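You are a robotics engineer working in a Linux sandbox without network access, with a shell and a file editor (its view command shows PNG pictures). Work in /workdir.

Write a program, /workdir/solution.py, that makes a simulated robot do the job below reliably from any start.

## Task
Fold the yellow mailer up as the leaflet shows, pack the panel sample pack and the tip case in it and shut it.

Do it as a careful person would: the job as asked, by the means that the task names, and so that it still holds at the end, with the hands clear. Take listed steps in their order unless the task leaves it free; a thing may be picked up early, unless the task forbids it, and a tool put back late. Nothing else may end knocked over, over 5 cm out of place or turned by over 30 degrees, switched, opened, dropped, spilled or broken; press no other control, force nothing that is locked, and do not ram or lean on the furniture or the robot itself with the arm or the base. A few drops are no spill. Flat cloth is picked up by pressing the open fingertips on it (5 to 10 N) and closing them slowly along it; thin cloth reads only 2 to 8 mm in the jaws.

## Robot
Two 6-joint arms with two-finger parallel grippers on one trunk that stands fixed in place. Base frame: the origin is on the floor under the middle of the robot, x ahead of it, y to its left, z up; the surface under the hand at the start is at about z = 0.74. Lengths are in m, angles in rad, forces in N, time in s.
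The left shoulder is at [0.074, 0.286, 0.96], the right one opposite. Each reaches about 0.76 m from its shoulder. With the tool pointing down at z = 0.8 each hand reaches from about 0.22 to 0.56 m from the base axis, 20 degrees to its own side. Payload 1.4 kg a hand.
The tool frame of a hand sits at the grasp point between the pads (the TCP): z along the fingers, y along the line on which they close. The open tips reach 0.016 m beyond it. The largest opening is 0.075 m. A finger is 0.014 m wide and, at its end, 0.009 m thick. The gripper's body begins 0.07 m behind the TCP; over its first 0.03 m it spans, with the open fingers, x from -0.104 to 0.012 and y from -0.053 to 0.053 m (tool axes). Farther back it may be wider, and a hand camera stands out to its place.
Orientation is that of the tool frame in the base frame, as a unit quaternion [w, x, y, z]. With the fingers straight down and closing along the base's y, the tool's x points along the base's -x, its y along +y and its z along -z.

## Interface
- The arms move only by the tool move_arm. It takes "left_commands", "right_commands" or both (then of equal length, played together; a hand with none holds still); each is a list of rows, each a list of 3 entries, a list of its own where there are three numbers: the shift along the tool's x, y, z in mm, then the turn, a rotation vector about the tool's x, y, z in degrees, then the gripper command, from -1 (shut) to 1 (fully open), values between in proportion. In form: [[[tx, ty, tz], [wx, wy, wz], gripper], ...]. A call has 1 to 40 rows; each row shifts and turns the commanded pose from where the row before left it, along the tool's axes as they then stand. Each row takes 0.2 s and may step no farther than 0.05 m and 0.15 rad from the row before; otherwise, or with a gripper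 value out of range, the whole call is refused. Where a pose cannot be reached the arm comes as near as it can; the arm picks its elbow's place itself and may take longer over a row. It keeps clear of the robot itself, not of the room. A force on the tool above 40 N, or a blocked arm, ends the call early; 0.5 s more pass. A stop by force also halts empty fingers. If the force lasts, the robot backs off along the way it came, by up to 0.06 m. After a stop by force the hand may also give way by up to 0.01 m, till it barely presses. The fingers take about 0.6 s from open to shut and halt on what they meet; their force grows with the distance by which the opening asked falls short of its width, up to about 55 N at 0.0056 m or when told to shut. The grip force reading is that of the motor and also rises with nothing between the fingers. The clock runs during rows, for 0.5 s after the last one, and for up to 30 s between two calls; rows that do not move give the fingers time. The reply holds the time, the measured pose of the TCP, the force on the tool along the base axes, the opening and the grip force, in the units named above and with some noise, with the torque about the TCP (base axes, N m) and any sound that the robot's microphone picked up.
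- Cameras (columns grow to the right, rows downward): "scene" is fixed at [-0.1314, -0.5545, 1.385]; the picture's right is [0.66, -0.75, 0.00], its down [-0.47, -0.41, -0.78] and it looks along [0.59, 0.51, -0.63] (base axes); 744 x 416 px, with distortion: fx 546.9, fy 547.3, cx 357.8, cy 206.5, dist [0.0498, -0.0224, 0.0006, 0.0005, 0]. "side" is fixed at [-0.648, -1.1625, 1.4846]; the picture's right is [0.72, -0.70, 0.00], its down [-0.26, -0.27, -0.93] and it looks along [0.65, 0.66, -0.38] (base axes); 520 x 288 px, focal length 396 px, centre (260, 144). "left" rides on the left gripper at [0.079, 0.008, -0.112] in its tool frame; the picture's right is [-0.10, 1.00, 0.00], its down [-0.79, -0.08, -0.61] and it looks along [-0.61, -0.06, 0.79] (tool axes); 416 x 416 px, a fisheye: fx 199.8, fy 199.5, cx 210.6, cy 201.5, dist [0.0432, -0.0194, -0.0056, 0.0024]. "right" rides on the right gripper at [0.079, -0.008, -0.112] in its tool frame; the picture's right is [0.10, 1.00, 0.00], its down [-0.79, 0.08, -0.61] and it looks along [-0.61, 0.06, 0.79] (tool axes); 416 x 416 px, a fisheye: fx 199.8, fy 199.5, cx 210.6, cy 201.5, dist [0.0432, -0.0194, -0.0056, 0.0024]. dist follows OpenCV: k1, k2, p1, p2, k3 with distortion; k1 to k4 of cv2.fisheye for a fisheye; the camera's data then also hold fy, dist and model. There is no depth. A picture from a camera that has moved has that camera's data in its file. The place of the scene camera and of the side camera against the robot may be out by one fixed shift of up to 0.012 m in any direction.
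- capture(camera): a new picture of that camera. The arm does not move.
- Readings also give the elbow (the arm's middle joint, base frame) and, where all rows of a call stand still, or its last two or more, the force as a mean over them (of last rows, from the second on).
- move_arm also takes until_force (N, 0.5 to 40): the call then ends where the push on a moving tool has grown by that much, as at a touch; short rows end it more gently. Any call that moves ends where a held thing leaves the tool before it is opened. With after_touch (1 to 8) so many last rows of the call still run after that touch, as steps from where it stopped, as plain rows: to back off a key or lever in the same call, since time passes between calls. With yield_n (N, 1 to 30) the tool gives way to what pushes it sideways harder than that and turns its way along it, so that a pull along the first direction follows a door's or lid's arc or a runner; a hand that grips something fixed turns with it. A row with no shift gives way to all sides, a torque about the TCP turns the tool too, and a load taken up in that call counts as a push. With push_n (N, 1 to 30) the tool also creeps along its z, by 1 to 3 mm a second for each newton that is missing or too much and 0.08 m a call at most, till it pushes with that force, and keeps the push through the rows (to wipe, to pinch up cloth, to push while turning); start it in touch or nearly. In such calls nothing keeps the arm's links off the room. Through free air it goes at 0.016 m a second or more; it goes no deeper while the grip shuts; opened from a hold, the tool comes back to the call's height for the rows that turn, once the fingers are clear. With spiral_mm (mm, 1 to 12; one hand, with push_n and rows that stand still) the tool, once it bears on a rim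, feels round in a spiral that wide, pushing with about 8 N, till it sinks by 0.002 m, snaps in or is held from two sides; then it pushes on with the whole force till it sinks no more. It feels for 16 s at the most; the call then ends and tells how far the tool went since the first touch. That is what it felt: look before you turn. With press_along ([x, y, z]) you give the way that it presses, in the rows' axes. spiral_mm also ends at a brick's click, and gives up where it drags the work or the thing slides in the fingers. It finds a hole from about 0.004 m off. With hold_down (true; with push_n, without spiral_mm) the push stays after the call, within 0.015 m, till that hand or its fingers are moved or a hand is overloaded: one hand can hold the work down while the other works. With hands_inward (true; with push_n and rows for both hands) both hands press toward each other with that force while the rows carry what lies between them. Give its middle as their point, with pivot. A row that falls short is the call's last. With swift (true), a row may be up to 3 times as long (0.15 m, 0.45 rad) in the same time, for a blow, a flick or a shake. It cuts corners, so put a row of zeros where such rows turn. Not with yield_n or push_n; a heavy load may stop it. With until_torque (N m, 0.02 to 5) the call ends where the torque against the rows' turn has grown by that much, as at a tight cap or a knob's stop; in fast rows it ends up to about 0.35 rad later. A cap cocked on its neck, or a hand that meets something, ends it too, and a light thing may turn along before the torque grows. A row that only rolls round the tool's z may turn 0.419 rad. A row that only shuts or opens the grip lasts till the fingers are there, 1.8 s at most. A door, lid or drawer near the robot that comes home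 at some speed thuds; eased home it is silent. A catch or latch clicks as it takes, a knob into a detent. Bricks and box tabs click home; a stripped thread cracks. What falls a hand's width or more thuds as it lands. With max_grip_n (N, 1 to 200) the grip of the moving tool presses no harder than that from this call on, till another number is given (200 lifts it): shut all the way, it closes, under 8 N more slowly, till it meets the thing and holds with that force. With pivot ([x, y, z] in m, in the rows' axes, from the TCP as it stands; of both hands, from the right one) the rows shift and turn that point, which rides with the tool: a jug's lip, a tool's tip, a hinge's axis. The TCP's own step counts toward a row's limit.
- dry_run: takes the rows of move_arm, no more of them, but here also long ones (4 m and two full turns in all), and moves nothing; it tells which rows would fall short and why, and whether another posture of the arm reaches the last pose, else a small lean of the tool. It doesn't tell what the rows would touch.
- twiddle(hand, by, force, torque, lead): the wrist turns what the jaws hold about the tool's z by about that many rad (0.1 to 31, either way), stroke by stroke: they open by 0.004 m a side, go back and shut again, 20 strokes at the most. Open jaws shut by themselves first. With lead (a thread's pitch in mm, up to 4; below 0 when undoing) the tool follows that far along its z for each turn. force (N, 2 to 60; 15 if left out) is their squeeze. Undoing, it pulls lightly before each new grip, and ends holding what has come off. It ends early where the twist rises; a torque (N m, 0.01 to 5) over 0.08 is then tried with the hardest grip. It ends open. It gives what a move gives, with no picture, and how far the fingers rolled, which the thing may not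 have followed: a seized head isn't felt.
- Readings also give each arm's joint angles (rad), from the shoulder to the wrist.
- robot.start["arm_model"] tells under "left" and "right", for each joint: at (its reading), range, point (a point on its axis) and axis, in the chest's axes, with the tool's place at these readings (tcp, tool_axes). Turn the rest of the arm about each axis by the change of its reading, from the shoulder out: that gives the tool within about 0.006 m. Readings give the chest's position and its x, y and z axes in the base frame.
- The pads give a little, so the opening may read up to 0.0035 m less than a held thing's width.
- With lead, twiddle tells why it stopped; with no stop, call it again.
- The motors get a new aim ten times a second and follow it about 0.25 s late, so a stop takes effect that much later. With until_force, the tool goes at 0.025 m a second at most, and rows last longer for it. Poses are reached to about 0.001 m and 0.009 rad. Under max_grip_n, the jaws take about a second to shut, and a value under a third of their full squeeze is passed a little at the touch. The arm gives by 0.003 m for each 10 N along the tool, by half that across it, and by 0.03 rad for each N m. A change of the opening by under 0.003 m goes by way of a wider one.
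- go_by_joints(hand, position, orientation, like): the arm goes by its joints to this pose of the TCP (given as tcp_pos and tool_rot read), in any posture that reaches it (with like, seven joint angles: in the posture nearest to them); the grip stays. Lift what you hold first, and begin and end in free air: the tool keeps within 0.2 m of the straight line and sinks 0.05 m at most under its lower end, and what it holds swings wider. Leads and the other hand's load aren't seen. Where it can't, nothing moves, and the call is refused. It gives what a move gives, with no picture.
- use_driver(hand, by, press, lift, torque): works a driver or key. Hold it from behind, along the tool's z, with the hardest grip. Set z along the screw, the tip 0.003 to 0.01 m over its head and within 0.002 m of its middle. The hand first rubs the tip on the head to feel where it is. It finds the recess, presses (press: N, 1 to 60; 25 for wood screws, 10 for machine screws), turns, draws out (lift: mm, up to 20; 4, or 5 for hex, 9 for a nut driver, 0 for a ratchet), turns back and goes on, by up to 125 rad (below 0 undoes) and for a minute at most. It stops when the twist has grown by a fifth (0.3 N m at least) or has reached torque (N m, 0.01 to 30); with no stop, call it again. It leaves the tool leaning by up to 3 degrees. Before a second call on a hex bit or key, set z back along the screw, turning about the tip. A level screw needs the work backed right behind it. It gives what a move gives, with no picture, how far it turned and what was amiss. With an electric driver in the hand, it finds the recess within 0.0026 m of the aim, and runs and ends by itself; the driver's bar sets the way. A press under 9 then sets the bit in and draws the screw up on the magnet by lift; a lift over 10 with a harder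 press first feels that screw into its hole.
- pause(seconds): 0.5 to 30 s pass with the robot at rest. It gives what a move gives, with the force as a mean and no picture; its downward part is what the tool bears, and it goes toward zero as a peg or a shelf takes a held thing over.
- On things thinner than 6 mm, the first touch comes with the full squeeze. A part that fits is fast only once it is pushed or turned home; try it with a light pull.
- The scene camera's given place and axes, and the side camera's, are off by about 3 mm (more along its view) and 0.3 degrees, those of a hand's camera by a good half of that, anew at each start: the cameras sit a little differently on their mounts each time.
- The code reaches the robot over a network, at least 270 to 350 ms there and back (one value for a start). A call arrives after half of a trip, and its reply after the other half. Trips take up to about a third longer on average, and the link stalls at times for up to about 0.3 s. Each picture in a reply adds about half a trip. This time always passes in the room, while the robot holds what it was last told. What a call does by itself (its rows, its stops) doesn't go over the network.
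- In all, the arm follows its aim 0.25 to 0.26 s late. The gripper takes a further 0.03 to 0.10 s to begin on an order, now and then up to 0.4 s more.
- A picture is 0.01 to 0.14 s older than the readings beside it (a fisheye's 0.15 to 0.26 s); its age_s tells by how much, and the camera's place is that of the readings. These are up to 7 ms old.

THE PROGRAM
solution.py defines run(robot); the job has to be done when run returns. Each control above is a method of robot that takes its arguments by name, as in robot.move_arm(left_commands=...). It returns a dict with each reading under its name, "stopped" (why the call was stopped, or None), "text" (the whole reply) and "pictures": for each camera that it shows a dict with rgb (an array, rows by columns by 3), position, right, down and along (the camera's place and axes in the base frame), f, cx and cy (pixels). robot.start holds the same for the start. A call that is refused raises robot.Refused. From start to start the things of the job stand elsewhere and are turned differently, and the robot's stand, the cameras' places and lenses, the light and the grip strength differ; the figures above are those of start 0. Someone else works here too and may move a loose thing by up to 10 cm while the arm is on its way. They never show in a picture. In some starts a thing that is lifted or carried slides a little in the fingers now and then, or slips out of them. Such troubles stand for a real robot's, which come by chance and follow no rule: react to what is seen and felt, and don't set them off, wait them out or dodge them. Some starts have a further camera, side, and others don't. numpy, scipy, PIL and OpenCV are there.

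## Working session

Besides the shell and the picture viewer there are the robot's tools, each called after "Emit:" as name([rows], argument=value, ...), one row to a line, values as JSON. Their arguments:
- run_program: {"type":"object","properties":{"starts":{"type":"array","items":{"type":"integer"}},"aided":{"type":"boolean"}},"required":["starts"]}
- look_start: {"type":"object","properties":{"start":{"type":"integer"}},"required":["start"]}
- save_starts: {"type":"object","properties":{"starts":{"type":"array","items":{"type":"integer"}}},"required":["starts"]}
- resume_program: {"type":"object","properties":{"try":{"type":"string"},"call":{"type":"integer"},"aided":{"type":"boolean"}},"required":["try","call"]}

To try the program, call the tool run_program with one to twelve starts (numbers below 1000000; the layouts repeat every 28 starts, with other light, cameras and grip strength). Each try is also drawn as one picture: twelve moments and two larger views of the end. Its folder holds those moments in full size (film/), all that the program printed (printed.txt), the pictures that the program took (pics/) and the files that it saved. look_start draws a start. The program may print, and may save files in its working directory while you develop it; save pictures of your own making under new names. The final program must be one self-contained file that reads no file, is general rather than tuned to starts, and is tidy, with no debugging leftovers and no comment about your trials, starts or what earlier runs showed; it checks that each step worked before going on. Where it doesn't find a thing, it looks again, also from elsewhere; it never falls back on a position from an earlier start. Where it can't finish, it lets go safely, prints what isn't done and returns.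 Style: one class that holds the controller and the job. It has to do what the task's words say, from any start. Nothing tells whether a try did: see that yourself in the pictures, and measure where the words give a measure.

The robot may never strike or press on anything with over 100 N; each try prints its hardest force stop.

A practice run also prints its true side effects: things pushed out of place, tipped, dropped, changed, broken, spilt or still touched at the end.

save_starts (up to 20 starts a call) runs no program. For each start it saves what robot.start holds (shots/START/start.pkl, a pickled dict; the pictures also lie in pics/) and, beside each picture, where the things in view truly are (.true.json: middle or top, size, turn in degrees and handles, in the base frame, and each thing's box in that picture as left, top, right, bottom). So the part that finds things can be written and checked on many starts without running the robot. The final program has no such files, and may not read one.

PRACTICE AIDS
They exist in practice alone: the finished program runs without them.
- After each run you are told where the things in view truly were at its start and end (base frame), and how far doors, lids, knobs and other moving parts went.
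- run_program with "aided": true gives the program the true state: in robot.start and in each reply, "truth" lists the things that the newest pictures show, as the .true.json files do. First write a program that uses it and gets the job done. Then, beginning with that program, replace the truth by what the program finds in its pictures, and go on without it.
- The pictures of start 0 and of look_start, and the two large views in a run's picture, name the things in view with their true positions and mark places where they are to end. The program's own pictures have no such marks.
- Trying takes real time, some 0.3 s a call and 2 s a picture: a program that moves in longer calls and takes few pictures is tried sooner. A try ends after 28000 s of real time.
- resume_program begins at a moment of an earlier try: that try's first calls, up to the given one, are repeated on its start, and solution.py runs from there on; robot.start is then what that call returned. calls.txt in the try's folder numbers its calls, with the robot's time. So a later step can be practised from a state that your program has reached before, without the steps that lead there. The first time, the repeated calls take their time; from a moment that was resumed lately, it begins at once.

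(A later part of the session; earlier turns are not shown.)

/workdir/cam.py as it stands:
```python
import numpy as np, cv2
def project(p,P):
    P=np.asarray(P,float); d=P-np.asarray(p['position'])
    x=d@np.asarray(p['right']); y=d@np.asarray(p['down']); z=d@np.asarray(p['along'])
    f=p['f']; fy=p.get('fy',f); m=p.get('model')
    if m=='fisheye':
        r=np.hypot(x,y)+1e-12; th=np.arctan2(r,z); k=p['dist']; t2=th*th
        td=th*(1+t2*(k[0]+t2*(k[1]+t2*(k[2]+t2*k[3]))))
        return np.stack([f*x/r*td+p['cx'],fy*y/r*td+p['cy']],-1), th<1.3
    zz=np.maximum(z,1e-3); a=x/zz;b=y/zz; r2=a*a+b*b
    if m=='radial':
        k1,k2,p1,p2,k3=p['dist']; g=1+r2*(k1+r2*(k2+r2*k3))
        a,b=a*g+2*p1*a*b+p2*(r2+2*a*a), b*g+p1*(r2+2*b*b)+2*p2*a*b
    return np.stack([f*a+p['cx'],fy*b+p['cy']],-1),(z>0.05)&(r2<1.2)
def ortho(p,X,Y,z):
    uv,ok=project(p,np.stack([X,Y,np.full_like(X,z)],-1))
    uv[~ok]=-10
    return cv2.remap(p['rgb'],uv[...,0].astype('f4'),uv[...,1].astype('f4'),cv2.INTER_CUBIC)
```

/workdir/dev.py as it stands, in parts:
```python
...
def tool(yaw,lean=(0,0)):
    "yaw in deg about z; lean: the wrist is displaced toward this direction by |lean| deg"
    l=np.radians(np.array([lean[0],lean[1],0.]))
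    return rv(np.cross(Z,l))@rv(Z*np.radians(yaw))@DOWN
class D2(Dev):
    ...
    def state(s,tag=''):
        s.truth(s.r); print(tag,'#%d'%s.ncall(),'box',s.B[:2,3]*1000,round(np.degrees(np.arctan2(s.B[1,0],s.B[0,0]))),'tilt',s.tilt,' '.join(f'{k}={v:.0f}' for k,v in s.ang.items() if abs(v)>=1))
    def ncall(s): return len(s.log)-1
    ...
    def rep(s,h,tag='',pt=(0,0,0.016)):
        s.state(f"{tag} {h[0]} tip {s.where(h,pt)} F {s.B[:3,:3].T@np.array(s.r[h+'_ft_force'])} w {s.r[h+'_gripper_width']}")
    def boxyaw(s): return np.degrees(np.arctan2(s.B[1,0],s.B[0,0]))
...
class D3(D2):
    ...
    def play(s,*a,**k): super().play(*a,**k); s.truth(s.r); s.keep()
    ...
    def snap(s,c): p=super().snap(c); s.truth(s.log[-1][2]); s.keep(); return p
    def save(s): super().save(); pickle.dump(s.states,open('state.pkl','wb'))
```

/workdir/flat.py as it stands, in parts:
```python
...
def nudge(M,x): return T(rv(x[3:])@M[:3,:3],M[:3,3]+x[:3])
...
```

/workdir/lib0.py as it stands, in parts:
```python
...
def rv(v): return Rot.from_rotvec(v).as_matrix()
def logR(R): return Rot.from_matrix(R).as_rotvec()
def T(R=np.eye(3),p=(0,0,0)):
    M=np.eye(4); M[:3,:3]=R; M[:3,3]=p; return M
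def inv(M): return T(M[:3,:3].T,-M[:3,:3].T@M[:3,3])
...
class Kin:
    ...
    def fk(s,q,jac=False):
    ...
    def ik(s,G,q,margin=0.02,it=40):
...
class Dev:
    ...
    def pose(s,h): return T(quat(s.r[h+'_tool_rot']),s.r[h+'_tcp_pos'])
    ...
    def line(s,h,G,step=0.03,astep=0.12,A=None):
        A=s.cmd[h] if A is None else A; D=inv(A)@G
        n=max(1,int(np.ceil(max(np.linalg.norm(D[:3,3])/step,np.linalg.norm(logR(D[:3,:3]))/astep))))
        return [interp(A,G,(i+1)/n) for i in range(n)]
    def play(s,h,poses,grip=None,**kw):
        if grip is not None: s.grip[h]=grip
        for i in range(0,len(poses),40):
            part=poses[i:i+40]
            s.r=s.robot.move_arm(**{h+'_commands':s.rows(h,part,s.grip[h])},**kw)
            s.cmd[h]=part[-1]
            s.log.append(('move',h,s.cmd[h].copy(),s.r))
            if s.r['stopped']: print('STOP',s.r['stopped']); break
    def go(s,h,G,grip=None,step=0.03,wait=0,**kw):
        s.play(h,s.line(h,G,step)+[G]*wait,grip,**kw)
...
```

```bash
cd /workdir; cat > cal3.py <<'E'
from flat import *
np.set_printoptions(suppress=True,precision=1,linewidth=170)
out=pickle.load(open('cal.pkl','rb'))
def grav(kin,q):
    M,Jm,P=kin.fk(q,True); A=Jm[3:].T
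    ms=[(1.5,(P[1]+P[2])/2,1),(1.0,(P[2]+P[3])/2,2),(.45,(P[3]+P[4])/2,3),(.4,P[5],4),(.6,(M@[-.044,0,-.09,1])[:3],5)]
    tau=np.zeros(6)
    for m,c,k in ms:
        for j in range(k+1): tau[j]+=A[j]@np.cross(c-P[j],[0,0,-9.8*m])
    return tau
for run in ('007_start6','007_start32'):
 for name,use in [('b',(1,0,0,0)),('b+cam',(1,1,0,0)),('b+cam+g',(1,1,1,0)),('+sign',(1,1,1,1))]:
  def pred(x,h,d):
    kin=out[run,h][0]; y=x[6:30] if h=='right' else x[30:54]
    if 'tau' not in d: d['tau']=grav(kin,d['q'])
    q=d['q']+use[0]*y[:6]+use[2]*y[12:18]*d['tau']+use[3]*y[18:24]*np.tanh(d['tau']/0.1)
    return kin.fk(q)@T(rv(y[9:12]*use[1]),y[6:9]*use[1])
  sig=np.r_[[.001,.001,.001,.01,.01,.006],np.tile(np.r_[[.04]*6,[.0015]*3,[.003]*3,[.02]*6,[.01]*6],2)]
  def res(x,raw=False):
    R=[]
    for h in ('right','left'):
      B=out[run,h][1]; Bn=nudge(B,x[:6])
      for d in out[run,h][2]:
        G=pred(x,h,d); Mt=Bn@inv(B)@d['Mt']
        R.append(np.r_[(Mt-G)[:3,3]/.001,logR(Mt[:3,:3]@G[:3,:3].T)/.005])
    return np.array(R) if raw else np.r_[np.ravel(R),x/sig]
  r=least_squares(res,np.zeros(54),x_scale=sig,loss='soft_l1',max_nfev=12); R=res(r.x,True)
  print(run,name,'rms mm',np.round(np.sqrt((R**2).mean(0))*[1,1,1,.286,.286,.286],2).tolist(),'B',r.x[:6]*1000)
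  for y in (r.x[6:30],r.x[30:]): print('    b',y[:6]*1000,'cam',y[6:12]*1000,'g',y[12:18]*1000,'s',y[18:]*1000)
E
time python3 cal3.py
```

```text
007_start6 b rms mm [1.75, 2.36, 0.85, 0.24, 0.26, 0.19] B [-4.   1.1 -4.   5.  21.5 -2.5]
    b [ -2.3  12.7  10.4 -17.7 -38.4 -47.4] cam [-0.  0.  0.  0. -0.  0.] g [-0. -0.  0. -0. -0. -0.] s [-0.  0. -0.  0. -0. -0.]
    b [-19.   21.3  -0.7  15.8 -18.3   2.7] cam [0. 0. 0. 0. 0. 0.] g [0. 0. 0. 0. 0. 0.] s [0. 0. 0. 0. 0. 0.]
007_start6 b+cam rms mm [1.04, 1.05, 0.77, 0.18, 0.24, 0.21] B [-0.7  0.4 -0.3  0.2 13.8 -0.8]
    b [ -9.5  13.6  -2.   -7.1 -30.7 -57.2] cam [ 1.3  3.8 -1.7 -0.  -2.5 -0.9] g [ 0. -0.  0.  0.  0. -0.] s [ 0.  0. -0.  0.  0.  0.]
    b [-21.4  16.7  -4.   15.4 -16.2   2.4] cam [ 0.   0.9 -1.3 -1.  -0.2 -0.2] g [0. 0. 0. 0. 0. 0.] s [0. 0. 0. 0. 0. 0.]
007_start6 b+cam+g rms mm [0.81, 1.07, 0.92, 0.21, 0.21, 0.22] B [-0.3  0.1 -0.1 -0.6  9.  -1. ]
    b [ -7.   -4.1 -16.5 -10.9 -26.9 -54.3] cam [ 1.   2.7 -0.5  0.3 -1.2 -0.8] g [ 0.   1.1  4.4 10.4  1.  -0. ] s [0. 0. 0. 0. 0. 0.]
    b [-20.    3.7  -5.   12.3 -12.6   3.3] cam [ 0.1  0.7 -0.2 -0.3 -0.1 -0.1] g [ 0.   0.8  0.6 13.8  5.1  0. ] s [0. 0. 0. 0. 0. 0.]
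007_start6 +sign rms mm [0.73, 1.07, 0.92, 0.21, 0.2, 0.22] B [-0.4  0.2 -0.  -0.6  9.5 -0.8]
    b [ -7.2  -3.1 -15.3 -10.5 -27.4 -54.7] cam [ 0.9  2.7 -0.4  0.4 -1.4 -0.8] g [-0.   1.   4.2  5.5  0.2 -0. ] s [ 0.  -0.2 -1.   3.   0.8 -0. ]
    b [-20.1   4.5  -3.1  13.  -12.8   3.6] cam [ 0.2  0.8 -0.2 -0.3 -0.1 -0.2] g [-0.   0.7  0.1  9.3  2.3  0. ] s [ 0.   0.3 -0.2  2.6  1.3  0. ]
007_start32 b rms mm [1.6, 1.19, 1.08, 0.24, 0.29, 0.21] B [-5.9  3.1 -2.7 10.7 14.4 13.6]
    b [ 12.4   8.9  -4.8   7.2  -2.3 -21.5] cam [-0. -0. -0. -0.  0. -0.] g [ 0. -0. -0.  0. -0. -0.] s [ 0. -0.  0.  0.  0. -0.]
    b [ -9.3  15.9   2.9  18.6  -6.  -61.4] cam [0. 0. 0. 0. 0. 0.] g [0. 0. 0. 0. 0. 0.] s [0. 0. 0. 0. 0. 0.]
007_start32 b+cam rms mm [0.99, 0.8, 0.87, 0.24, 0.26, 0.2] B [-7.1  3.1 -0.2  9.6 18.6 15.3]
    b [ 12.9  16.4  -8.7   9.   -3.3 -22.3] cam [-0.3  0.1 -4.9 -2.5 -1.4 -0.1] g [ 0. -0. -0.  0. -0. -0.] s [ 0.  0. -0. -0. -0. -0.]
    b [-11.3  14.3   4.1  21.6  -8.7 -61. ] cam [-1.5 -0.1 -2.2  0.9 -1.3  0.2] g [0. 0. 0. 0. 0. 0.] s [0. 0. 0. 0. 0. 0.]
007_start32 b+cam+g rms mm [0.93, 0.77, 0.79, 0.2, 0.28, 0.2] B [-7.5  1.8  0.   7.5 19.3 13.7]
    b [ 12.2  -4.4   2.1  12.4  -2.4 -21.5] cam [-0.4 -0.1 -3.5 -1.8 -2.  -0.1] g [-0.   1.5 -2.2 12.6  6.1 -0. ] s [-0.  0.  0.  0.  0.  0.]
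    b [ -9.3  11.6   6.5  23.9  -9.7 -60.2] cam [-1.4 -0.  -0.9  0.6 -1.4  0.2] g [ 0.   0.1 -1.3  8.  13.4 -0. ] s [0. 0. 0. 0. 0. 0.]
007_start32 +sign rms mm [0.95, 0.81, 0.83, 0.19, 0.27, 0.2] B [-5.8  1.3 -0.1  6.9 16.2 12.3]
    b [ 10.1  -0.   -1.4  10.5  -0.1 -22.3] cam [-0.4 -0.1 -3.5 -1.9 -1.9 -0.1] g [ 0.   1.2 -1.7  8.3  6.6 -0. ] s [-0.  -0.  -0.1  2.  -0.2 -0. ]
    b [ -9.9  17.    2.   22.1  -7.8 -62.3] cam [-1.5  0.  -0.7  0.5 -1.6  0.2] g [ 0.  -0.3 -1.2  5.  -6.2 -0. ] s [ 0.   1.   0.1  2.4  4.2 -0. ]
real	1m21.455s
user	1m29.391s
sys	0m0.205s
```

```bash
cd /workdir; cat >> lib0.py <<'E'
def grav(kin,q):
    M,Jm,P=kin.fk(q,True); A=Jm[3:].T
    ms=[(1.5,(P[1]+P[2])/2,1),(1.0,(P[2]+P[3])/2,2),(.45,(P[3]+P[4])/2,3),(.4,P[5],4),(.6,(M@[-.044,0,-.09,1])[:3],5)]
    tau=np.zeros(6)
    for m,c,k in ms:
        d=c-P[:k+1]; tau[:k+1]+=-9.8*m*(A[:k+1,0]*d[:,1]-A[:k+1,1]*d[:,0])
    return tau
E
cat > cal4.py <<'E'
from flat import *
np.set_printoptions(suppress=True,precision=1,linewidth=170)
out=pickle.load(open('cal.pkl','rb')); run='007_start6'; P={}
for h in ('right','left'):
  kin,B,D=out[run,h]
  for d in D: d['tau']=grav(kin,d['q'])
  sig=np.r_[[.04]*6,[.001]*3,[.003]*3,[.004,.004,.004,.02,.02,.004]]
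  def res(y,raw=False):
    R=[]
    for d in D:
        G=kin.fk(d['q']+y[:6]+y[12:18]*d['tau'])@T(rv(y[9:12]),y[6:9]); Mt=d['Mt']
        R.append(np.r_[(Mt-G)[:3,3]/.001,logR(Mt[:3,:3]@G[:3,:3].T)/.005])
    return np.array(R) if raw else np.r_[np.ravel(R),y/sig]
  r=least_squares(res,np.zeros(18),x_scale=sig); R=res(r.x,True); P[h]=r.x
  print(h,np.round(np.sqrt((R**2).mean(0))*[1,1,1,.286,.286,.286],2).tolist(),r.x*1000)
pickle.dump(P,open('cal6.pkl','wb'))
E
python3 cal4.py
cat >> dev.py <<'E'
CAL=pickle.load(open('/workdir/cal6.pkl','rb'))
class D4(D3):
    def dq(s,h,q): y=CAL[h]; return y[:6]+y[12:18]*grav(s.kin[h],q)
    def true(s,h): q=s.q(h); return s.kin[h].fk(q+s.dq(h,q))
    def at(s,h,R,p,pt=(0,0,0.016),q=None):
        G=s.B@T(R,np.array(p)/1000)@T(p=-np.array(pt)); k=s.kin[h]
        q,e=k.ik(G,s.q(h),-0.06)
        if e>1e-3: print('IK FAIL',h,p,round(e,4),np.round(q,2).tolist())
        return k.fk(q-s.dq(h,q))
    def where(s,h,pt=(0,0,0.016)): return (inv(s.B)@s.true(h)@T(p=pt))[:3,3]*1000
    def path(s,h,L,pt=(0,0,0.016),step=0.01,**kw):
        P=[];A=s.cmd[h]
        for R,p in L:
            G=s.at(h,R,p,pt); P+=s.line(h,G,step,A=A); A=G
        s.play(h,P,**kw)
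E
cat > solution.py <<'E'
import sys; sys.path.insert(0,'/workdir')
from dev import *
def run(robot):
  d=D4(robot,'006',5); h='right'; y0=-d.boxyaw()
  try:
    for name,R,grip,pt,dz in [('pad',tool(90,(6,0)),1,(0,-0.0375,0.016),0),('pad20',tool(90,(20,0)),1,(0,-0.0375,0.016),0),('pad35',tool(90,(35,0)),1,(0,-0.0375,0.016),0),('back',tool(90,(-15,0)),-1,(0,0.005,0.016),0),('back30',tool(90,(35,0)),-1,(0,0.005,0.016),0)]:
        d.go(h,d.at(h,R,(222,0,25),pt),grip=grip,wait=3)
        d.go(h,d.at(h,R,(222,0,12),pt)); d.go(h,d.at(h,R,(222,0,-6),pt),step=0.002,until_force=3); z0=d.where(h,pt)[2]; d.rep(h,name+' down',pt)
        d.cmd[h]=d.pose(h)
        d.go(h,d.at(h,R,(206,0,z0),pt),step=0.002); d.rep(h,name+' in',pt)
        for z in (4,10,20):
            d.go(h,d.at(h,R,(206-z*z/250,0,z+z0),pt),step=0.003); d.rep(h,name+' up',pt)
        d.snap(h); d.state()
        d.go(h,d.at(h,R,(230,0,25),pt)); d.state('released')
  finally: d.save()
E
```

```text
right [0.87, 0.98, 1.17, 0.21, 0.25, 0.26] [ -5.7  -5.2  -6.9 -19.5 -22.5 -54.4   1.3   3.5  -1.1   0.5  -3.5  -1.7   0.    0.7   4.3   6.5   0.4   0. ]
left [0.87, 0.89, 1.17, 0.21, 0.2, 0.27] [-16.7  -1.9   5.8   6.8  -6.5   7.1   0.2   0.8   0.   -1.2  -0.5  -0.4   0.    1.   -0.6  17.6   6.1   0. ]
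```

Emit:
resume_program(try="006_start6", call=5, aided=true)

```text
start 6: the program ran to its end; ended at 87 s after 45 calls; force stops 0; side effects: sb box is still touched; picture: runs/008_start6/film.png
truly, at the start (base frame, m): yellow mailer middle [0.323, -0.022, 0.741], turned -117.0 degrees; panel sample pack middle [0.323, 0.189, 0.749], turned 59.0 degrees; yellow mailer inside top [0.327, -0.024, 0.743], turned -117.0 degrees; tip case middle [0.482, 0.252, 0.748], turned -38.0 degrees; yellow mailer right front ear middle [0.2, -0.081, 0.741], turned to -0.0 degrees (shut 90.0, open 0.0); yellow mailer front wall middle [0.249, 0.016, 0.741], turned to 0.0 degrees (shut 90.0, open 0.0); yellow mailer right outer wall middle [0.269, -0.127, 0.741], turned to -0.0 degrees (shut 90.0, open 0.0); yellow mailer right wall top middle [0.254, -0.156, 0.741], turned to 0.0 degrees (shut 90.0, open 0.0); yellow mailer left front ear middle [0.3, 0.112, 0.741], turned to -0.0 degrees (shut 90.0, open 0.0); yellow mailer right back ear middle [0.346, -0.156, 0.741], turned to 0.0 degrees (shut 90.0, open 0.0); yellow mailer back wall middle [0.397, -0.061, 0.741], turned to -0.0 degrees (shut 90.0, open 0.0); yellow mailer right inner wall middle [0.239, -0.185, 0.741], turned to 0.0 degrees (shut 90.0, open 0.0); yellow mailer left wall top middle [0.392, 0.112, 0.741], turned to 0.0 degrees (shut 90.0, open 0.0); yellow mailer left inner wall middle [0.407, 0.141, 0.741], turned to 0.0 degrees (shut 90.0, open 0.0); yellow mailer left outer wall middle [0.377, 0.083, 0.741], turned to -0.0 degrees (shut 90.0, open 0.0); yellow mailer left back ear middle [0.446, 0.037, 0.741], turned to 0.0 degrees (shut 90.0, open 0.0)
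truly, at the end (base frame, m): yellow mailer middle [0.323, -0.022, 0.741], turned -117.0 degrees; panel sample pack middle [0.323, 0.189, 0.749], turned 59.0 degrees; yellow mailer inside top [0.327, -0.024, 0.743], turned -117.0 degrees; tip case middle [0.482, 0.252, 0.748], turned -38.0 degrees; yellow mailer right inner wall middle [0.239, -0.185, 0.743], turned to 0.3 degrees (shut 90.0, open 0.0); yellow mailer front wall middle [0.249, 0.016, 0.741], turned to 0.0 degrees (shut 90.0, open 0.0); yellow mailer back wall middle [0.397, -0.061, 0.741], turned to 0.0 degrees (shut 90.0, open 0.0); brake disc middle [0.245, -0.315, 0.744], turned -90.0 degrees; yellow mailer left outer wall middle [0.377, 0.083, 0.741], turned to 0.0 degrees (shut 90.0, open 0.0); yellow mailer right wall top middle [0.254, -0.156, 0.742], turned to 0.5 degrees (shut 90.0, open 0.0); yellow mailer left front ear middle [0.3, 0.112, 0.742], turned to 0.0 degrees (shut 90.0, open 0.0); yellow mailer left back ear middle [0.446, 0.037, 0.742], turned to 0.0 degrees (shut 90.0, open 0.0); yellow mailer left wall top middle [0.393, 0.112, 0.741], turned to -0.0 degrees (shut 90.0, open 0.0); yellow mailer right outer wall middle [0.269, -0.127, 0.742], turned to 0.7 degrees (shut 90.0, open 0.0); feed gear middle [0.23, -0.38, 0.744], turned -90.0 degrees; brake nut middle [0.345, -0.28, 0.747], turned -90.0 degrees
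truly, parts that move: yellow mailer right front ear turns from 90 (shut) to 0 (open) degrees: -0 at the start, -0 to -0 on the way, 0 at the end; yellow mailer front wall turns from 90 (shut) to 0 (open) degrees: 0 at the start, 0 to 0 on the way, 0 at the end; yellow mailer right outer wall turns from 90 (shut) to 0 (open) degrees: -0 at the start, -0 to 0.8 on the way, 0.5 at the end; yellow mailer right wall top turns from 90 (shut) to 0 (open) degrees: 0 at the start, 0 to 0 on the way, -0 at the end; yellow mailer left front ear turns from 90 (shut) to 0 (open) degrees: -0 at the start, -0 to -0 on the way, 0 at the end; yellow mailer right back ear turns from 90 (shut) to 0 (open) degrees: 0 at the start, 0 to 0 on the way, 0 at the end; yellow mailer back wall turns from 90 (shut) to 0 (open) degrees: -0 at the start, -0 to -0 on the way, 0 at the end; yellow mailer right inner wall turns from 90 (shut) to 0 (open) degrees: 0 at the start, 0 to 0 on the way, -0 at the end
 1.   0.5 -1.5] w 0.0752 #12 box [323. -22.] -117 tilt 0 
 #13 box [323. -22.] -117 tilt 0 
released #14 box [323. -22.] -117 tilt 0 
STOP stopped in row 7 (right hand): the force on the tool changed by as much as was asked; the commanded pose now lies on the row's line, as far along as the tool got
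pad20 down r tip [221.8   0.5   2.2] F [-0.3 -0.   1.7] w 0.0751 #17 box [323. -22.] -117 tilt 0 
pad20 in r tip [220.5  -1.2   1.1] F [ 9.4  4.1 26.9] w 0.0752 #18 box [323. -22.] -117 tilt 0 
pad20 up r tip [207.1   0.8   5.1] F [ 0.8  0.3 -0.4] w 0.0752 #19 box [323. -22.] -117 tilt 0 
pad20 up r tip [204.4   2.   10.9] F [ 0.4  0.9 -2.5] w 0.0752 #20 box [323. -22.] -117 tilt 0 
pad20 up r tip [203.5   2.1  21.4] F [-1.1 -0.9 -3.5] w 0.0752 #21 box [323. -22.] -117 tilt 0 
 #22 box [323. -22.] -117 tilt 0 
released #23 box [323. -22.] -117 tilt 0 
pad35 down r tip [223.3   1.1   5.5] F [-0.5 -1.   2.3] w 0.0752 #26 box [323. -22.] -117 tilt 0 
pad35 in r tip [206.2  -1.9   7.2] F [ 1.3 -1.2  0.4] w 0.0752 #27 box [323. -22.] -117 tilt 0 
pad35 up r tip [205.5   0.   11. ] F [-1.   1.1 -2.6] w 0.0752 #28 box [323. -22.] -117 tilt 0 
pad35 up r tip [204.7  -0.7  17.3] F [ 1.2  0.6 -1.9] w 0.0752 #29 box [323. -22.] -117 tilt 0 
pad35 up r tip [203.6  -1.   26.2] F [ 0.6  1.2 -2.4] w 0.0752 #30 box [323. -22.] -117 tilt 0 
 #31 box [323. -22.] -117 tilt 0 
released #32 box [323. -22.] -117 tilt 0 
back down r tip [221.   -0.8   3.9] F [0.2 1.3 2. ] w 0.0 #35 box [323. -22.] -117 tilt 0 
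back in r tip [212.5   0.5   4.6] F [ 2.7 -0.9  1.7] w 0.0 #36 box [323. -22.] -117 tilt 0 
back up r tip [212.2   1.5   7.5] F [-0.3  0.4 -2.4] w 0.0 #37 box [323. -22.] -117 tilt 0 
back up r tip [210.4   1.   12.9] F [ 0.3 -0.8 -2.4] w 0.0 #38 box [323. -22.] -117 tilt 0 
back up r tip [209.8   1.2  22.6] F [-0.2  0.4 -2.1] w 0.0 #39 box [323. -22.] -117 tilt 0 
 #40 box [323. -22.] -117 tilt 0 
released #41 box [323. -22.] -117 tilt 0 
back30 down r tip [229.6   1.   24.3] F [-0.6  1.2  3.1] w 0.0 #44 box [323. -22.] -117 tilt 0 
back30 in r tip [229.6   1.   24.3] F [-0.2 -0.   2. ] w 0.0 #45 box [323. -22.] -117 tilt 0 
back30 up r tip [229.9  -0.5  27.3] F [ 0.3  0.8 -2.3] w 0.0 #46 box [323. -22.] -117 tilt 0 
back30 up r tip [228.5   1.   33.1] F [ 0.7  0.6 -1.6] w 0.0 #47 box [323. -22.] -117 tilt 0 
back30 up r tip [224.4   0.1  42.6] F [ 0.2  0.4 -1.7] w 0.0 #48 box [323. -22.] -117 tilt 0 
 #49 box [323. -22.] -117 tilt 0 
released #50 box [323. -22.] -117 tilt 0
```

```bash
cd /workdir; ls runs; head -24 runs/008*/printed.txt | cut -c1-150
```

```text
003_start6
004_start6
005_start6
006_start6
007_start32
007_start6
008_start6
STOP stopped in row 9 (right hand): the force on the tool changed by as much as was asked; the commanded pose now lies on the row's line, as far along
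pad down r tip [222.3   1.2   0.3] F [-0.7  2.9  2.2] w 0.0752 #8 box [323. -22.] -117 tilt 0 
pad in r tip [208.6  -0.3   0.4] F [ 3.3 -2.1  0.5] w 0.0752 #9 box [323. -22.] -117 tilt 0 
pad up r tip [208.6  -0.3   2.8] F [ 0.9  0.5 -3. ] w 0.0752 #10 box [323. -22.] -117 tilt 0 
pad up r tip [205.6   1.9   9. ] F [-0.   1.3 -3.6] w 0.0752 #11 box [323. -22.] -117 tilt 0 
pad up r tip [204.5   1.   19.5] F [ 1.   0.5 -1.5] w 0.0752 #12 box [323. -22.] -117 tilt 0 
 #13 box [323. -22.] -117 tilt 0 
released #14 box [323. -22.] -117 tilt 0 
STOP stopped in row 7 (right hand): the force on the tool changed by as much as was asked; the commanded pose now lies on the row's line, as far along
pad20 down r tip [221.8   0.5   2.2] F [-0.3 -0.   1.7] w 0.0751 #17 box [323. -22.] -117 tilt 0 
pad20 in r tip [220.5  -1.2   1.1] F [ 9.4  4.1 26.9] w 0.0752 #18 box [323. -22.] -117 tilt 0 
pad20 up r tip [207.1   0.8   5.1] F [ 0.8  0.3 -0.4] w 0.0752 #19 box [323. -22.] -117 tilt 0 
pad20 up r tip [204.4   2.   10.9] F [ 0.4  0.9 -2.5] w 0.0752 #20 box [323. -22.] -117 tilt 0 
pad20 up r tip [203.5   2.1  21.4] F [-1.1 -0.9 -3.5] w 0.0752 #21 box [323. -22.] -117 tilt 0 
 #22 box [323. -22.] -117 tilt 0 
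released #23 box [323. -22.] -117 tilt 0 
pad35 down r tip [223.3   1.1   5.5] F [-0.5 -1.   2.3] w 0.0752 #26 box [323. -22.] -117 tilt 0 
pad35 in r tip [206.2  -1.9   7.2] F [ 1.3 -1.2  0.4] w 0.0752 #27 box [323. -22.] -117 tilt 0 
pad35 up r tip [205.5   0.   11. ] F [-1.   1.1 -2.6] w 0.0752 #28 box [323. -22.] -117 tilt 0 
pad35 up r tip [204.7  -0.7  17.3] F [ 1.2  0.6 -1.9] w 0.0752 #29 box [323. -22.] -117 tilt 0 
pad35 up r tip [203.6  -1.   26.2] F [ 0.6  1.2 -2.4] w 0.0752 #30 box [323. -22.] -117 tilt 0 
 #31 box [323. -22.] -117 tilt 0 
released #32 box [323. -22.] -117 tilt 0 
back down r tip [221.   -0.8   3.9] F [0.2 1.3 2. ] w 0.0 #35 box [323. -22.] -117 tilt 0 
```

```bash
cd /workdir; sed -i "s/f'{k}={v:.0f}' for k,v in s.ang.items() if abs(v)>=1/f'{k}={v:.1f}' for k,v in s.ang.items() if abs(v)>=0.6/" dev.py; sed -i "s/print('STOP',s.r\['stopped'\])/print('STOP',s.r['stopped'][:70])/" lib0.py
cat > solution.py <<'E'
import sys; sys.path.insert(0,'/workdir')
from dev import *
def run(robot):
  d=D4(robot,'006',5); h='right'; y0=-d.boxyaw()
  try:
    for name,R,grip,pt,xin in [('pad0',tool(90,(4,0)),1,(0,-0.0375,0.016),200),('pad12',tool(90,(12,0)),1,(0,-0.0375,0.016),200),('flat',tool(160,(0,0)),-1,(0.007,0,0.016),200)]:
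        if name=='flat': R=tool(180-0,(0,0)); R=tool(0,(0,0)) ; R=tool(180,(8,0))
        d.go(h,d.at(h,R,(218,0,25),pt),grip=grip,wait=3)
        d.go(h,d.at(h,R,(218,0,8),pt)); d.go(h,d.at(h,R,(218,0,-6),pt),step=0.002,until_force=3); z0=d.where(h,pt)[2]; d.rep(h,name+' down',pt)
        d.cmd[h]=d.pose(h)
        for x in (212,208,204,xin):
            d.go(h,d.at(h,R,(x,0,z0),pt),step=0.002); d.rep(h,name+' in',pt)
        d.snap(h)
        for z in (2,4,6,10,20):
            d.go(h,d.at(h,R,(xin-z*z/250,0,z+z0),pt),step=0.002); d.rep(h,name+' up',pt)
        d.snap(h); d.state()
        d.go(h,d.at(h,R,(230,0,25),pt)); d.state('released')
  finally: d.save()
E
cat > last.sh <<'E'
#!/bin/bash
# print the part of the latest run's log that the tool reply cuts off
f=$(ls -d /workdir/runs/* | tail -1)/printed.txt; n=$(stat -c %s $f); if [ $n -gt 1900 ]; then head -c $((n-1700)) $f | cut -c1-${1:-170}; fi; echo; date
E
chmod +x last.sh
```

```text
(no output)
```

Emit:
resume_program(try="006_start6", call=5, aided=true)

```text
start 6: the program ran to its end; ended at 77 s after 45 calls; force stops 0; side effects: sb box is still touched; picture: runs/009_start6/film.png
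truly, at the start (base frame, m): yellow mailer middle [0.323, -0.022, 0.741], turned -117.0 degrees; panel sample pack middle [0.323, 0.189, 0.749], turned 59.0 degrees; yellow mailer inside top [0.327, -0.024, 0.743], turned -117.0 degrees; tip case middle [0.482, 0.252, 0.748], turned -38.0 degrees; yellow mailer right front ear middle [0.2, -0.081, 0.741], turned to -0.0 degrees (shut 90.0, open 0.0); yellow mailer front wall middle [0.249, 0.016, 0.741], turned to 0.0 degrees (shut 90.0, open 0.0); yellow mailer right outer wall middle [0.269, -0.127, 0.741], turned to -0.0 degrees (shut 90.0, open 0.0); yellow mailer right wall top middle [0.254, -0.156, 0.741], turned to 0.0 degrees (shut 90.0, open 0.0); yellow mailer left front ear middle [0.3, 0.112, 0.741], turned to -0.0 degrees (shut 90.0, open 0.0); yellow mailer right back ear middle [0.346, -0.156, 0.741], turned to 0.0 degrees (shut 90.0, open 0.0); yellow mailer back wall middle [0.397, -0.061, 0.741], turned to -0.0 degrees (shut 90.0, open 0.0); yellow mailer right inner wall middle [0.239, -0.185, 0.741], turned to 0.0 degrees (shut 90.0, open 0.0); yellow mailer left wall top middle [0.392, 0.112, 0.741], turned to 0.0 degrees (shut 90.0, open 0.0); yellow mailer left inner wall middle [0.407, 0.141, 0.741], turned to 0.0 degrees (shut 90.0, open 0.0); yellow mailer left outer wall middle [0.377, 0.083, 0.741], turned to -0.0 degrees (shut 90.0, open 0.0); yellow mailer left back ear middle [0.446, 0.037, 0.741], turned to 0.0 degrees (shut 90.0, open 0.0)
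truly, at the end (base frame, m): yellow mailer middle [0.33, -0.004, 0.741], turned -121.0 degrees; panel sample pack middle [0.325, 0.194, 0.749], turned 62.0 degrees; yellow mailer inside top [0.333, -0.006, 0.743], turned -121.0 degrees; tip case middle [0.482, 0.252, 0.748], turned -38.0 degrees; yellow mailer right inner wall middle [0.235, -0.161, 0.742], turned to 0.8 degrees (shut 90.0, open 0.0); yellow mailer front wall middle [0.259, 0.039, 0.742], turned to 0.0 degrees (shut 90.0, open 0.0); yellow mailer right wall top middle [0.251, -0.133, 0.742], turned to 0.6 degrees (shut 90.0, open 0.0); yellow mailer back wall middle [0.401, -0.048, 0.741], turned to -0.0 degrees (shut 90.0, open 0.0); yellow mailer right outer wall middle [0.268, -0.105, 0.741], turned to -0.0 degrees (shut 90.0, open 0.0); yellow mailer left outer wall middle [0.391, 0.097, 0.742], turned to 0.0 degrees (shut 90.0, open 0.0); brake disc middle [0.245, -0.315, 0.744], turned -90.0 degrees; yellow mailer left front ear middle [0.316, 0.131, 0.742], turned to 0.9 degrees (shut 90.0, open 0.0); yellow mailer left back ear middle [0.457, 0.046, 0.742], turned to 0.0 degrees (shut 90.0, open 0.0); yellow mailer right front ear middle [0.203, -0.054, 0.742], turned to 0.0 degrees (shut 90.0, open 0.0); yellow mailer right back ear middle [0.343, -0.14, 0.742], turned to 0.0 degrees (shut 90.0, open 0.0); yellow mailer left wall top middle [0.408, 0.125, 0.742], turned to -0.0 degrees (shut 90.0, open 0.0)
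truly, parts that move: yellow mailer right front ear turns from 90 (shut) to 0 (open) degrees: -0 at the start, -0 to -0 on the way, 0 at the end; yellow mailer front wall turns from 90 (shut) to 0 (open) degrees: 0 at the start, 0 to 0 on the way, 0 at the end; yellow mailer right outer wall turns from 90 (shut) to 0 (open) degrees: -0 at the start, -0 to -0 on the way, 0 at the end; yellow mailer right wall top turns from 90 (shut) to 0 (open) degrees: 0 at the start, 0 to 0 on the way, -0 at the end; yellow mailer left front ear turns from 90 (shut) to 0 (open) degrees: -0 at the start, -0 to -0 on the way, 0 at the end; yellow mailer right back ear turns from 90 (shut) to 0 (open) degrees: 0 at the start, 0 to 0 on the way, 0 at the end; yellow mailer back wall turns from 90 (shut) to 0 (open) degrees: -0 at the start, -0 to -0 on the way, 0 at the end; yellow mailer right inner wall turns from 90 (shut) to 0 (open) degrees: 0 at the start, 0 to 0 on the way, -0 at the end
=1.0
pad12 in r tip [212.9   1.    1. ] F [3.3 0.5 7.2] w 0.0752 #24 box [326. -17.] -118 tilt 0 Rtop=0.9 Riw=1.0
pad12 in r tip [212.5   0.6   1.1] F [-0.5  3.5  1.6] w 0.0752 #25 box [326. -17.] -118 tilt 0 Rtop=0.9 Riw=1.0
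pad12 in r tip [209.5   4.8   1.3] F [ 2.9 -0.5  0.8] w 0.0752 #26 box [326. -16.] -119 tilt 0 Rtop=0.8 Riw=0.9
pad12 in r tip [208.5   3.6   0.9] F [5.  2.9 9.7] w 0.0752 #27 box [326. -16.] -119 tilt 0 Rtop=0.8 Riw=0.9
pad12 up r tip [208.4   1.3   2.1] F [ 0.5  0.7 -1.5] w 0.0752 #29 box [327. -14.] -119 tilt 0 Rtop=0.6 Riw=0.7
pad12 up r tip [208.5   3.7   4.1] F [ 1.7  0.1 -1.6] w 0.0752 #30 box [328. -12.] -120 tilt 0 Row=1.6 Rtop=0.7 Riw=0.7
pad12 up r tip [208.7   1.    5.9] F [-0.5  1.1 -2. ] w 0.0752 #31 box [329.  -9.] -120 tilt 0 Row=2.2 Rtop=0.8 Riw=0.8
pad12 up r tip [208.4   4.2  10.1] F [ 1.8  1.7 -2.5] w 0.0752 #32 box [329.  -7.] -121 tilt 0 Row=3.5 Rtop=1.6 Lfe=0.7 Riw=1.3
pad12 up r tip [207.5   1.7  19.6] F [ 2.   0.4 -1.6] w 0.0752 #33 box [330.  -4.] -121 tilt 0 Row=6.3 Rtop=3.5 Lfe=0.9 Riw=3.0
 #34 box [330.  -4.] -121 tilt 0 Row=6.3 Rtop=3.5 Lfe=0.9 Riw=3.0
released #35 box [330.  -4.] -121 tilt 0 Rtop=0.7 Lfe=0.9 Riw=0.8
flat down r tip [216.7  -1.1   8.8] F [0.1 0.6 1. ] w 0.0001 #38 box [330.  -4.] -121 tilt 0 Rtop=0.6 Lfe=0.9 Riw=0.8
flat in r tip [210.9   0.3   8.2] F [-1.3  0.5 -1.1] w 0.0001 #39 box [330.  -4.] -121 tilt 0 Rtop=0.6 Lfe=0.9 Riw=0.8
flat in r tip [207.4   0.2   8.2] F [ 2.2 -0.4  1.6] w 0.0001 #40 box [330.  -4.] -121 tilt 0 Rtop=0.6 Lfe=0.9 Riw=0.8
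flat in r tip [202.9   0.9   8.7] F [ 2.6 -0.4  1.3] w 0.0001 #41 box [330.  -4.] -121 tilt 0 Rtop=0.6 Lfe=0.9 Riw=0.8
flat in r tip [198.7   0.5   8.3] F [ 2.6 -1.1  1.5] w 0.0001 #42 box [330.  -4.] -121 tilt 0 Rtop=0.6 Lfe=0.9 Riw=0.8
flat up r tip [200.1   0.3   9.5] F [-0.6  0.2 -3.1] w 0.0001 #44 box [330.  -4.] -121 tilt 0 Rtop=0.6 Lfe=0.9 Riw=0.8
flat up r tip [199.5   0.5  10.8] F [-0.2 -0.7 -1.6] w 0.0001 #45 box [330.  -4.] -121 tilt 0 Rtop=0.6 Lfe=0.9 Riw=0.8
flat up r tip [199.7  -0.4  12.5] F [ 0.3  2.  -2.2] w 0.0001 #46 box [330.  -4.] -121 tilt 0 Rtop=0.6 Lfe=0.9 Riw=0.8
flat up r tip [199.   -0.7  16.8] F [ 1.1  1.1 -2.1] w 0.0001 #47 box [330.  -4.] -121 tilt 0 Rtop=0.6 Lfe=0.9 Riw=0.8
flat up r tip [197.6  -0.2  27.3] F [ 1.5  0.3 -0.3] w 0.0001 #48 box [330.  -4.] -121 tilt 0 Rtop=0.6 Lfe=0.9 Riw=0.8
 #49 box [330.  -4.] -121 tilt 0 Rtop=0.6 Lfe=0.9 Riw=0.8
released #50 box [330.  -4.] -121 tilt 0 Rtop=0.6 Lfe=0.9 Riw=0.8
```

```bash
cd /workdir; ./last.sh
```

```text
STOP stopped in row 7 (right hand): the force on the tool changed by as muc
pad0 down r tip [218.2   0.8  -0.1] F [-1.3  0.3  2.4] w 0.0752 #8 box [323. -22.] -117 tilt 0 
pad0 in r tip [213.8   1.1  -0.4] F [ 1.9 -0.9  2. ] w 0.0752 #9 box [323. -22.] -117 tilt 0 
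pad0 in r tip [210.6   0.6  -0. ] F [ 3.  -0.   2.5] w 0.0752 #10 box [323. -22.] -117 tilt 0 
pad0 in r tip [208.8   0.2  -0.4] F [ 3.4 -1.   2.2] w 0.0752 #11 box [323. -22.] -117 tilt 0 
pad0 in r tip [207.9  -0.4  -0. ] F [ 4.6 -1.   1.2] w 0.0752 #12 box [323. -22.] -117 tilt 0 
pad0 up r tip [208.    0.8   2.1] F [-0.7  2.8 -1.9] w 0.0752 #14 box [324. -19.] -118 tilt 0 Row=0.8
pad0 up r tip [208.8  -0.2   4.5] F [ 3.7 -2.7  0.3] w 0.0752 #15 box [325. -18.] -118 tilt 0 Row=1.8
pad0 up r tip [207.9  -0.5   6. ] F [ 2.7 -0.4 -1.1] w 0.0752 #16 box [325. -18.] -118 tilt 0 Row=2.2 Rtop=0.8
pad0 up r tip [208.1  -0.2   8.7] F [ 2.1 -0.5 -2. ] w 0.0752 #17 box [325. -17.] -118 tilt 0 Row=2.9 Rtop=1.4 Riw=1.1
pad0 up r tip [201.5   1.2  19.1] F [ 0.6 -0.3 -2.1] w 0.0752 #18 box [326. -17.] -118 tilt 0 Rtop=0.9 Riw=1.0
 #19 box [326. -17.] -118 tilt 0 Rtop=0.9 Riw=1.0
released #20 box [326. -17.] -118 tilt 0 Rtop=0.9 Riw=1.0
STOP stopped in row 7 (right hand): the force on the tool changed by as muc
pad12 down r tip [218.7  -0.    1.1] F [ 1.7 -1.6  3.1] w 0.0752 #23 box [326. -17.] -118 tilt 0 Rtop=0.9 Riw=1.0
pad12 in r tip [212.9   1.    1. ] F [3.3 0.5 7.2] w 0.0752 #24 box [326. -17.] -118 tilt 0 Rtop=0.9 Riw=1.0
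pad12 in r tip [212.5   0.6   1.1] F [-0.5  3.5  1.6] w 0.0752 #25 box [326. -17.] -118 tilt 0 Rtop=0.9 Riw=1.0
pad12 in r tip [209.5   4.8   1.3] F [ 2.9 -0.5  0.8] w 0.0752 #26 box [326. -16.] -119 tilt 0 Rtop=0.8 Riw=0.9
pad12 in r tip [208.5   3.6   0.9] F [5.  2.9 9.7] w 0.0752 #27 box [326. -16.] -119 tilt 0 Rtop=0.8 Riw=0.9
pad12 up r tip [208.4   1.3   2.1] F [ 0.5  0.7 -1.5] w 0.0752 #29 box [327. -14.] -119 tilt 0 Rtop=0.6 Riw=0.7
pad12 up r tip [208.5   3.7   4.1] F [ 1.7  0.1 -1.6] w 0.0752 #30 box [328. -12.] -120 tilt 0 Row=1.6 Rtop=0.7 Riw=0.7
pad12 up r tip [208.7   1.    5.9] F [-0.5  1.1 -2. ] w 0.0752 #31 box [329.  -9.] -120 tilt 0 Row=2.2 Rtop=0.8 Riw=0.8
p

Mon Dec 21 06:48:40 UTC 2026
```

```bash
cd /workdir; cat > solution.py <<'E'
import sys; sys.path.insert(0,'/workdir')
from dev import *
def run(robot):
  d=D4(robot,'006',5); h='right'; y0=-d.boxyaw()
  try:
    RL=tool(y0-60,(-20,15))
    d.path('left',[(tool(y0-30),(-20,0,20)),(RL,(-60,30,20)),(RL,(-60,30,6))]); d.path('left',[(RL,(-60,30,-9))],step=0.004); d.rep('left')
    R=tool(180,(0,-10)); pt=(0,0.02,0.016); g=0.04/0.075*2-1; X=40
    d.path(h,[(tool(150),(120,-60,70)),(R,(X,-119,30))],pt,step=0.03,grip=g)
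    d.path(h,[(R,(X,-119,8))],pt); d.go(h,d.at(h,R,(X,-119,-6),pt),step=0.002,until_force=3); z0=d.where(h,pt)[2]; d.rep(h,'down',pt); d.cmd[h]=d.pose(h)
    d.path(h,[(R,(X,-100,z0))],pt,step=0.003); d.rep(h,'in',pt); d.snap(h); d.snap('scene')
    def arc(a,r): a=np.radians(a); return (X,-54-r*np.cos(a),z0+(r if a>1 else 58)*np.sin(a))
    for a in (5,10,20,30,45,60):
        d.path(h,[(R,arc(a,46))],pt,step=0.003); d.rep(h,f'arc {a}',pt)
    d.snap('scene')
    d.path(h,[(R,(X,-125,30))],pt); d.rep(h,'release',pt)
    for a in (90,110,130,150):
        d.path(h,[(R,(X,-125,12)),(R,(X,-90,20))]+[(R,arc(b,42)) for b in range(60,a+1,10)],pt,step=0.006); d.rep(h,f'arc {a}',pt); d.snap(h); d.snap('scene')
        d.path(h,[(R,arc(b,42)) for b in range(a,50,-10)]+[(R,(X,-125,30))],pt); d.rep(h,'release',pt)
    for i in range(2): d.r=robot.pause(seconds=10); d.log.append(('pause',)); d.state('wait')
  finally: d.save()
E
```

```text
(no output)
```

Emit:
resume_program(try="006_start6", call=5, aided=true)

```text
start 6: the program ran to its end; ended at 76 s after 34 calls; force stops 0; side effects: sb box is still touched; sb box front is still touched; picture: runs/010_start6/film.png
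truly, at the start (base frame, m): yellow mailer middle [0.323, -0.022, 0.741], turned -117.0 degrees; panel sample pack middle [0.323, 0.189, 0.749], turned 59.0 degrees; yellow mailer inside top [0.327, -0.024, 0.743], turned -117.0 degrees; tip case middle [0.482, 0.252, 0.748], turned -38.0 degrees; yellow mailer right front ear middle [0.2, -0.081, 0.741], turned to -0.0 degrees (shut 90.0, open 0.0); yellow mailer front wall middle [0.249, 0.016, 0.741], turned to 0.0 degrees (shut 90.0, open 0.0); yellow mailer right outer wall middle [0.269, -0.127, 0.741], turned to -0.0 degrees (shut 90.0, open 0.0); yellow mailer right wall top middle [0.254, -0.156, 0.741], turned to 0.0 degrees (shut 90.0, open 0.0); yellow mailer left front ear middle [0.3, 0.112, 0.741], turned to -0.0 degrees (shut 90.0, open 0.0); yellow mailer right back ear middle [0.346, -0.156, 0.741], turned to 0.0 degrees (shut 90.0, open 0.0); yellow mailer back wall middle [0.397, -0.061, 0.741], turned to -0.0 degrees (shut 90.0, open 0.0); yellow mailer right inner wall middle [0.239, -0.185, 0.741], turned to 0.0 degrees (shut 90.0, open 0.0); yellow mailer left wall top middle [0.392, 0.112, 0.741], turned to 0.0 degrees (shut 90.0, open 0.0); yellow mailer left inner wall middle [0.407, 0.141, 0.741], turned to 0.0 degrees (shut 90.0, open 0.0); yellow mailer left outer wall middle [0.377, 0.083, 0.741], turned to -0.0 degrees (shut 90.0, open 0.0); yellow mailer left back ear middle [0.446, 0.037, 0.741], turned to 0.0 degrees (shut 90.0, open 0.0)
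truly, at the end (base frame, m): yellow mailer middle [0.323, -0.022, 0.741], turned -117.0 degrees; panel sample pack middle [0.323, 0.189, 0.749], turned 59.0 degrees; yellow mailer inside top [0.326, -0.024, 0.743], turned -117.0 degrees; tip case middle [0.482, 0.252, 0.748], turned -38.0 degrees; yellow mailer front wall middle [0.249, 0.016, 0.741], turned to -0.0 degrees (shut 90.0, open 0.0); yellow mailer left outer wall middle [0.377, 0.083, 0.742], turned to 0.0 degrees (shut 90.0, open 0.0); yellow mailer left back ear middle [0.446, 0.037, 0.742], turned to 0.0 degrees (shut 90.0, open 0.0); yellow mailer right front ear middle [0.2, -0.081, 0.742], turned to 0.0 degrees (shut 90.0, open 0.0); yellow mailer back wall middle [0.397, -0.061, 0.741], turned to 0.0 degrees (shut 90.0, open 0.0); yellow mailer left wall top middle [0.392, 0.112, 0.742], turned to -0.0 degrees (shut 90.0, open 0.0); yellow mailer right outer wall middle [0.269, -0.127, 0.742], turned to 0.0 degrees (shut 90.0, open 0.0); yellow mailer left inner wall middle [0.407, 0.141, 0.742], turned to -0.0 degrees (shut 90.0, open 0.0); yellow mailer left front ear middle [0.3, 0.112, 0.742], turned to 0.0 degrees (shut 90.0, open 0.0); yellow mailer left lid wing middle [0.515, -0.011, 0.742], turned to 0.0 degrees (shut 90.0, open 0.0); yellow mailer right wall top middle [0.254, -0.156, 0.742], turned to -0.0 degrees (shut 90.0, open 0.0); yellow mailer lid middle [0.47, -0.098, 0.742], turned to -0.0 degrees (shut 90.0, open 0.0)
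truly, parts that move: yellow mailer right front ear turns from 90 (shut) to 0 (open) degrees: -0 at the start, -0 to -0 on the way, 0 at the end; yellow mailer front wall turns from 90 (shut) to 0 (open) degrees: 0 at the start, 0 to 0 on the way, 0 at the end; yellow mailer right outer wall turns from 90 (shut) to 0 (open) degrees: -0 at the start, -0 to -0 on the way, 0 at the end; yellow mailer right wall top turns from 90 (shut) to 0 (open) degrees: 0 at the start, 0 to 0 on the way, -0 at the end; yellow mailer left front ear turns from 90 (shut) to 0 (open) degrees: -0 at the start, -0 to -0 on the way, 0 at the end; yellow mailer right back ear turns from 90 (shut) to 0 (open) degrees: 0 at the start, 0 to 0 on the way, 0 at the end; yellow mailer back wall turns from 90 (shut) to 0 (open) degrees: -0 at the start, -0 to -0 on the way, 0 at the end; yellow mailer right inner wall turns from 90 (shut) to 0 (open) degrees: 0 at the start, 0 to 0 on the way, -0 at the end
 l tip [-59.3  28.   -0.1] F [-0.7 -1.1 12.8] w 0.0 #7 box [323. -22.] -117 tilt 0 
down r tip [ 77.  -95.5  13.8] F [2.2 0.6 2. ] w 0.0401 #10 box [323. -22.] -117 tilt 0 
in r tip [ 41.2 -98.8  13.5] F [3.8 0.3 0.7] w 0.0401 #11 box [323. -22.] -117 tilt 0 
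arc 5 r tip [ 40.9 -98.8  17.8] F [-2.8 -0.4 -2.5] w 0.0401 #14 box [323. -22.] -117 tilt 0 
arc 10 r tip [ 41.3 -98.7  22.1] F [ 1.   1.3 -1.1] w 0.0401 #15 box [323. -22.] -117 tilt 0 
arc 20 r tip [ 40.7 -98.   26.3] F [ 0.2  0.9 -2.6] w 0.0401 #16 box [323. -22.] -117 tilt 0 
arc 30 r tip [ 40.3 -98.   26.5] F [-0.7  0.1 -0.8] w 0.0401 #17 box [323. -22.] -117 tilt 0 
arc 45 r tip [ 40.3 -98.   26.5] F [-0.2 -0.1 -2. ] w 0.0401 #18 box [323. -22.] -117 tilt 0 
arc 60 r tip [ 40.8 -89.6  26.4] F [-1.9 -0.7 -0.3] w 0.0401 #19 box [323. -22.] -117 tilt 0 
release r tip [  41.6 -113.2   15.3] F [2.4 1.3 1.7] w 0.0401 #21 box [323. -22.] -117 tilt 0 
arc 90 r tip [ 40.6 -73.4  16.1] F [ 0.1 -0.3 -2.4] w 0.0401 #22 box [323. -22.] -117 tilt 0 
release r tip [  41.3 -111.2    5. ] F [3.5 2.2 3.9] w 0.0397 #25 box [323. -22.] -117 tilt 0 
arc 110 r tip [  41.8 -111.2    5.1] F [2.7 1.7 4.2] w 0.0397 #26 box [323. -22.] -117 tilt 0 
release r tip [  41.7 -110.8    5.1] F [2.3 1.2 3.9] w 0.0397 #29 box [323. -22.] -117 tilt 0 
arc 130 r tip [  41.3 -110.8    5.3] F [2.9 2.  4. ] w 0.0397 #30 box [323. -22.] -117 tilt 0 
release r tip [  41.3 -111.5    5.3] F [2.4 1.3 4.2] w 0.0397 #33 box [323. -22.] -117 tilt 0 
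arc 150 r tip [  41.3 -111.5    5.3] F [1.5 1.5 4.5] w 0.0397 #34 box [323. -22.] -117 tilt 0 
release r tip [  41.3 -111.5    5.3] F [1.9 0.1 5.5] w 0.0397 #37 box [323. -22.] -117 tilt 0 
wait #38 box [323. -22.] -117 tilt 0 
wait #39 box [323. -22.] -117 tilt 0
```

```bash
cd /workdir; ./last.sh
```

```text
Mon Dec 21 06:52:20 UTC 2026
```

```bash
cd /workdir; python3 -c "
import pickle
L=pickle.load(open('runs/010_start6/log.pkl','rb'))
for i,e in enumerate(L[:20]):
    if e[0]=='move':
        print(i+5,e[3]['right_tcp_pos'],e[3]['right_joint angles'],[ (k,v) for k,v in e[3].items() if 'hand' in k])
"
```

```text
6 [0.2188, -0.2258, 0.8367] [0.447, -0.023, 0.0, 2.454, 0.71, 1.58, -0.023] []
7 [0.2187, -0.2259, 0.8367] [0.447, -0.023, 0.0, 2.454, 0.71, 1.58, -0.023] []
8 [0.2175, -0.0621, 0.8097] [1.014, 0.424, 0.0, 2.028, 0.7, 1.677, 0.216] [('right hand out of reach, approached as far as the arm can', "row 7 (row 7: the arm would meet the robot's body; short by 0.009 m and 0.035 rad)")]
9 [0.2188, -0.0612, 0.7871] [1.016, 0.48, 0.0, 2.053, 0.618, 1.679, 0.216] []
10 [0.2176, -0.0593, 0.7731] [1.025, 0.525, 0.0, 2.056, 0.578, 1.682, 0.22] []
11 [0.2317, -0.0219, 0.776] [1.11, 0.632, 0.0, 1.868, 0.649, 1.765, 0.068] []
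14 [0.2304, -0.0219, 0.779] [1.11, 0.625, 0.0, 1.859, 0.668, 1.765, 0.068] []
15 [0.2312, -0.0213, 0.7839] [1.11, 0.616, 0.0, 1.854, 0.684, 1.765, 0.066] []
16 [0.2315, -0.0215, 0.7884] [1.108, 0.607, 0.0, 1.848, 0.698, 1.765, 0.065] []
17 [0.2315, -0.0214, 0.7885] [1.108, 0.607, 0.0, 1.847, 0.698, 1.765, 0.065] []
18 [0.2316, -0.0213, 0.7886] [1.108, 0.607, 0.0, 1.847, 0.698, 1.765, 0.065] []
19 [0.2386, -0.0254, 0.7884] [1.086, 0.607, 0.0, 1.848, 0.695, 1.766, 0.04] []
21 [0.2175, -0.0147, 0.7774] [1.15, 0.634, 0.0, 1.857, 0.67, 1.765, 0.099] [('right hand out of reach, approached as far as the arm can', "row 4 (row 4: the arm would meet the robot's body; short by 0.008 m and 0.0 rad)")]
22 [0.2536, -0.0319, 0.7766] [1.04, 0.63, 0.0, 1.859, 0.651, 1.761, -0.005] [('right hand out of reach, approached as far as the arm can', 'row 13 (row 13: the arm would meet the other arm; short by 0.004 m and 0.0 rad)')]
```

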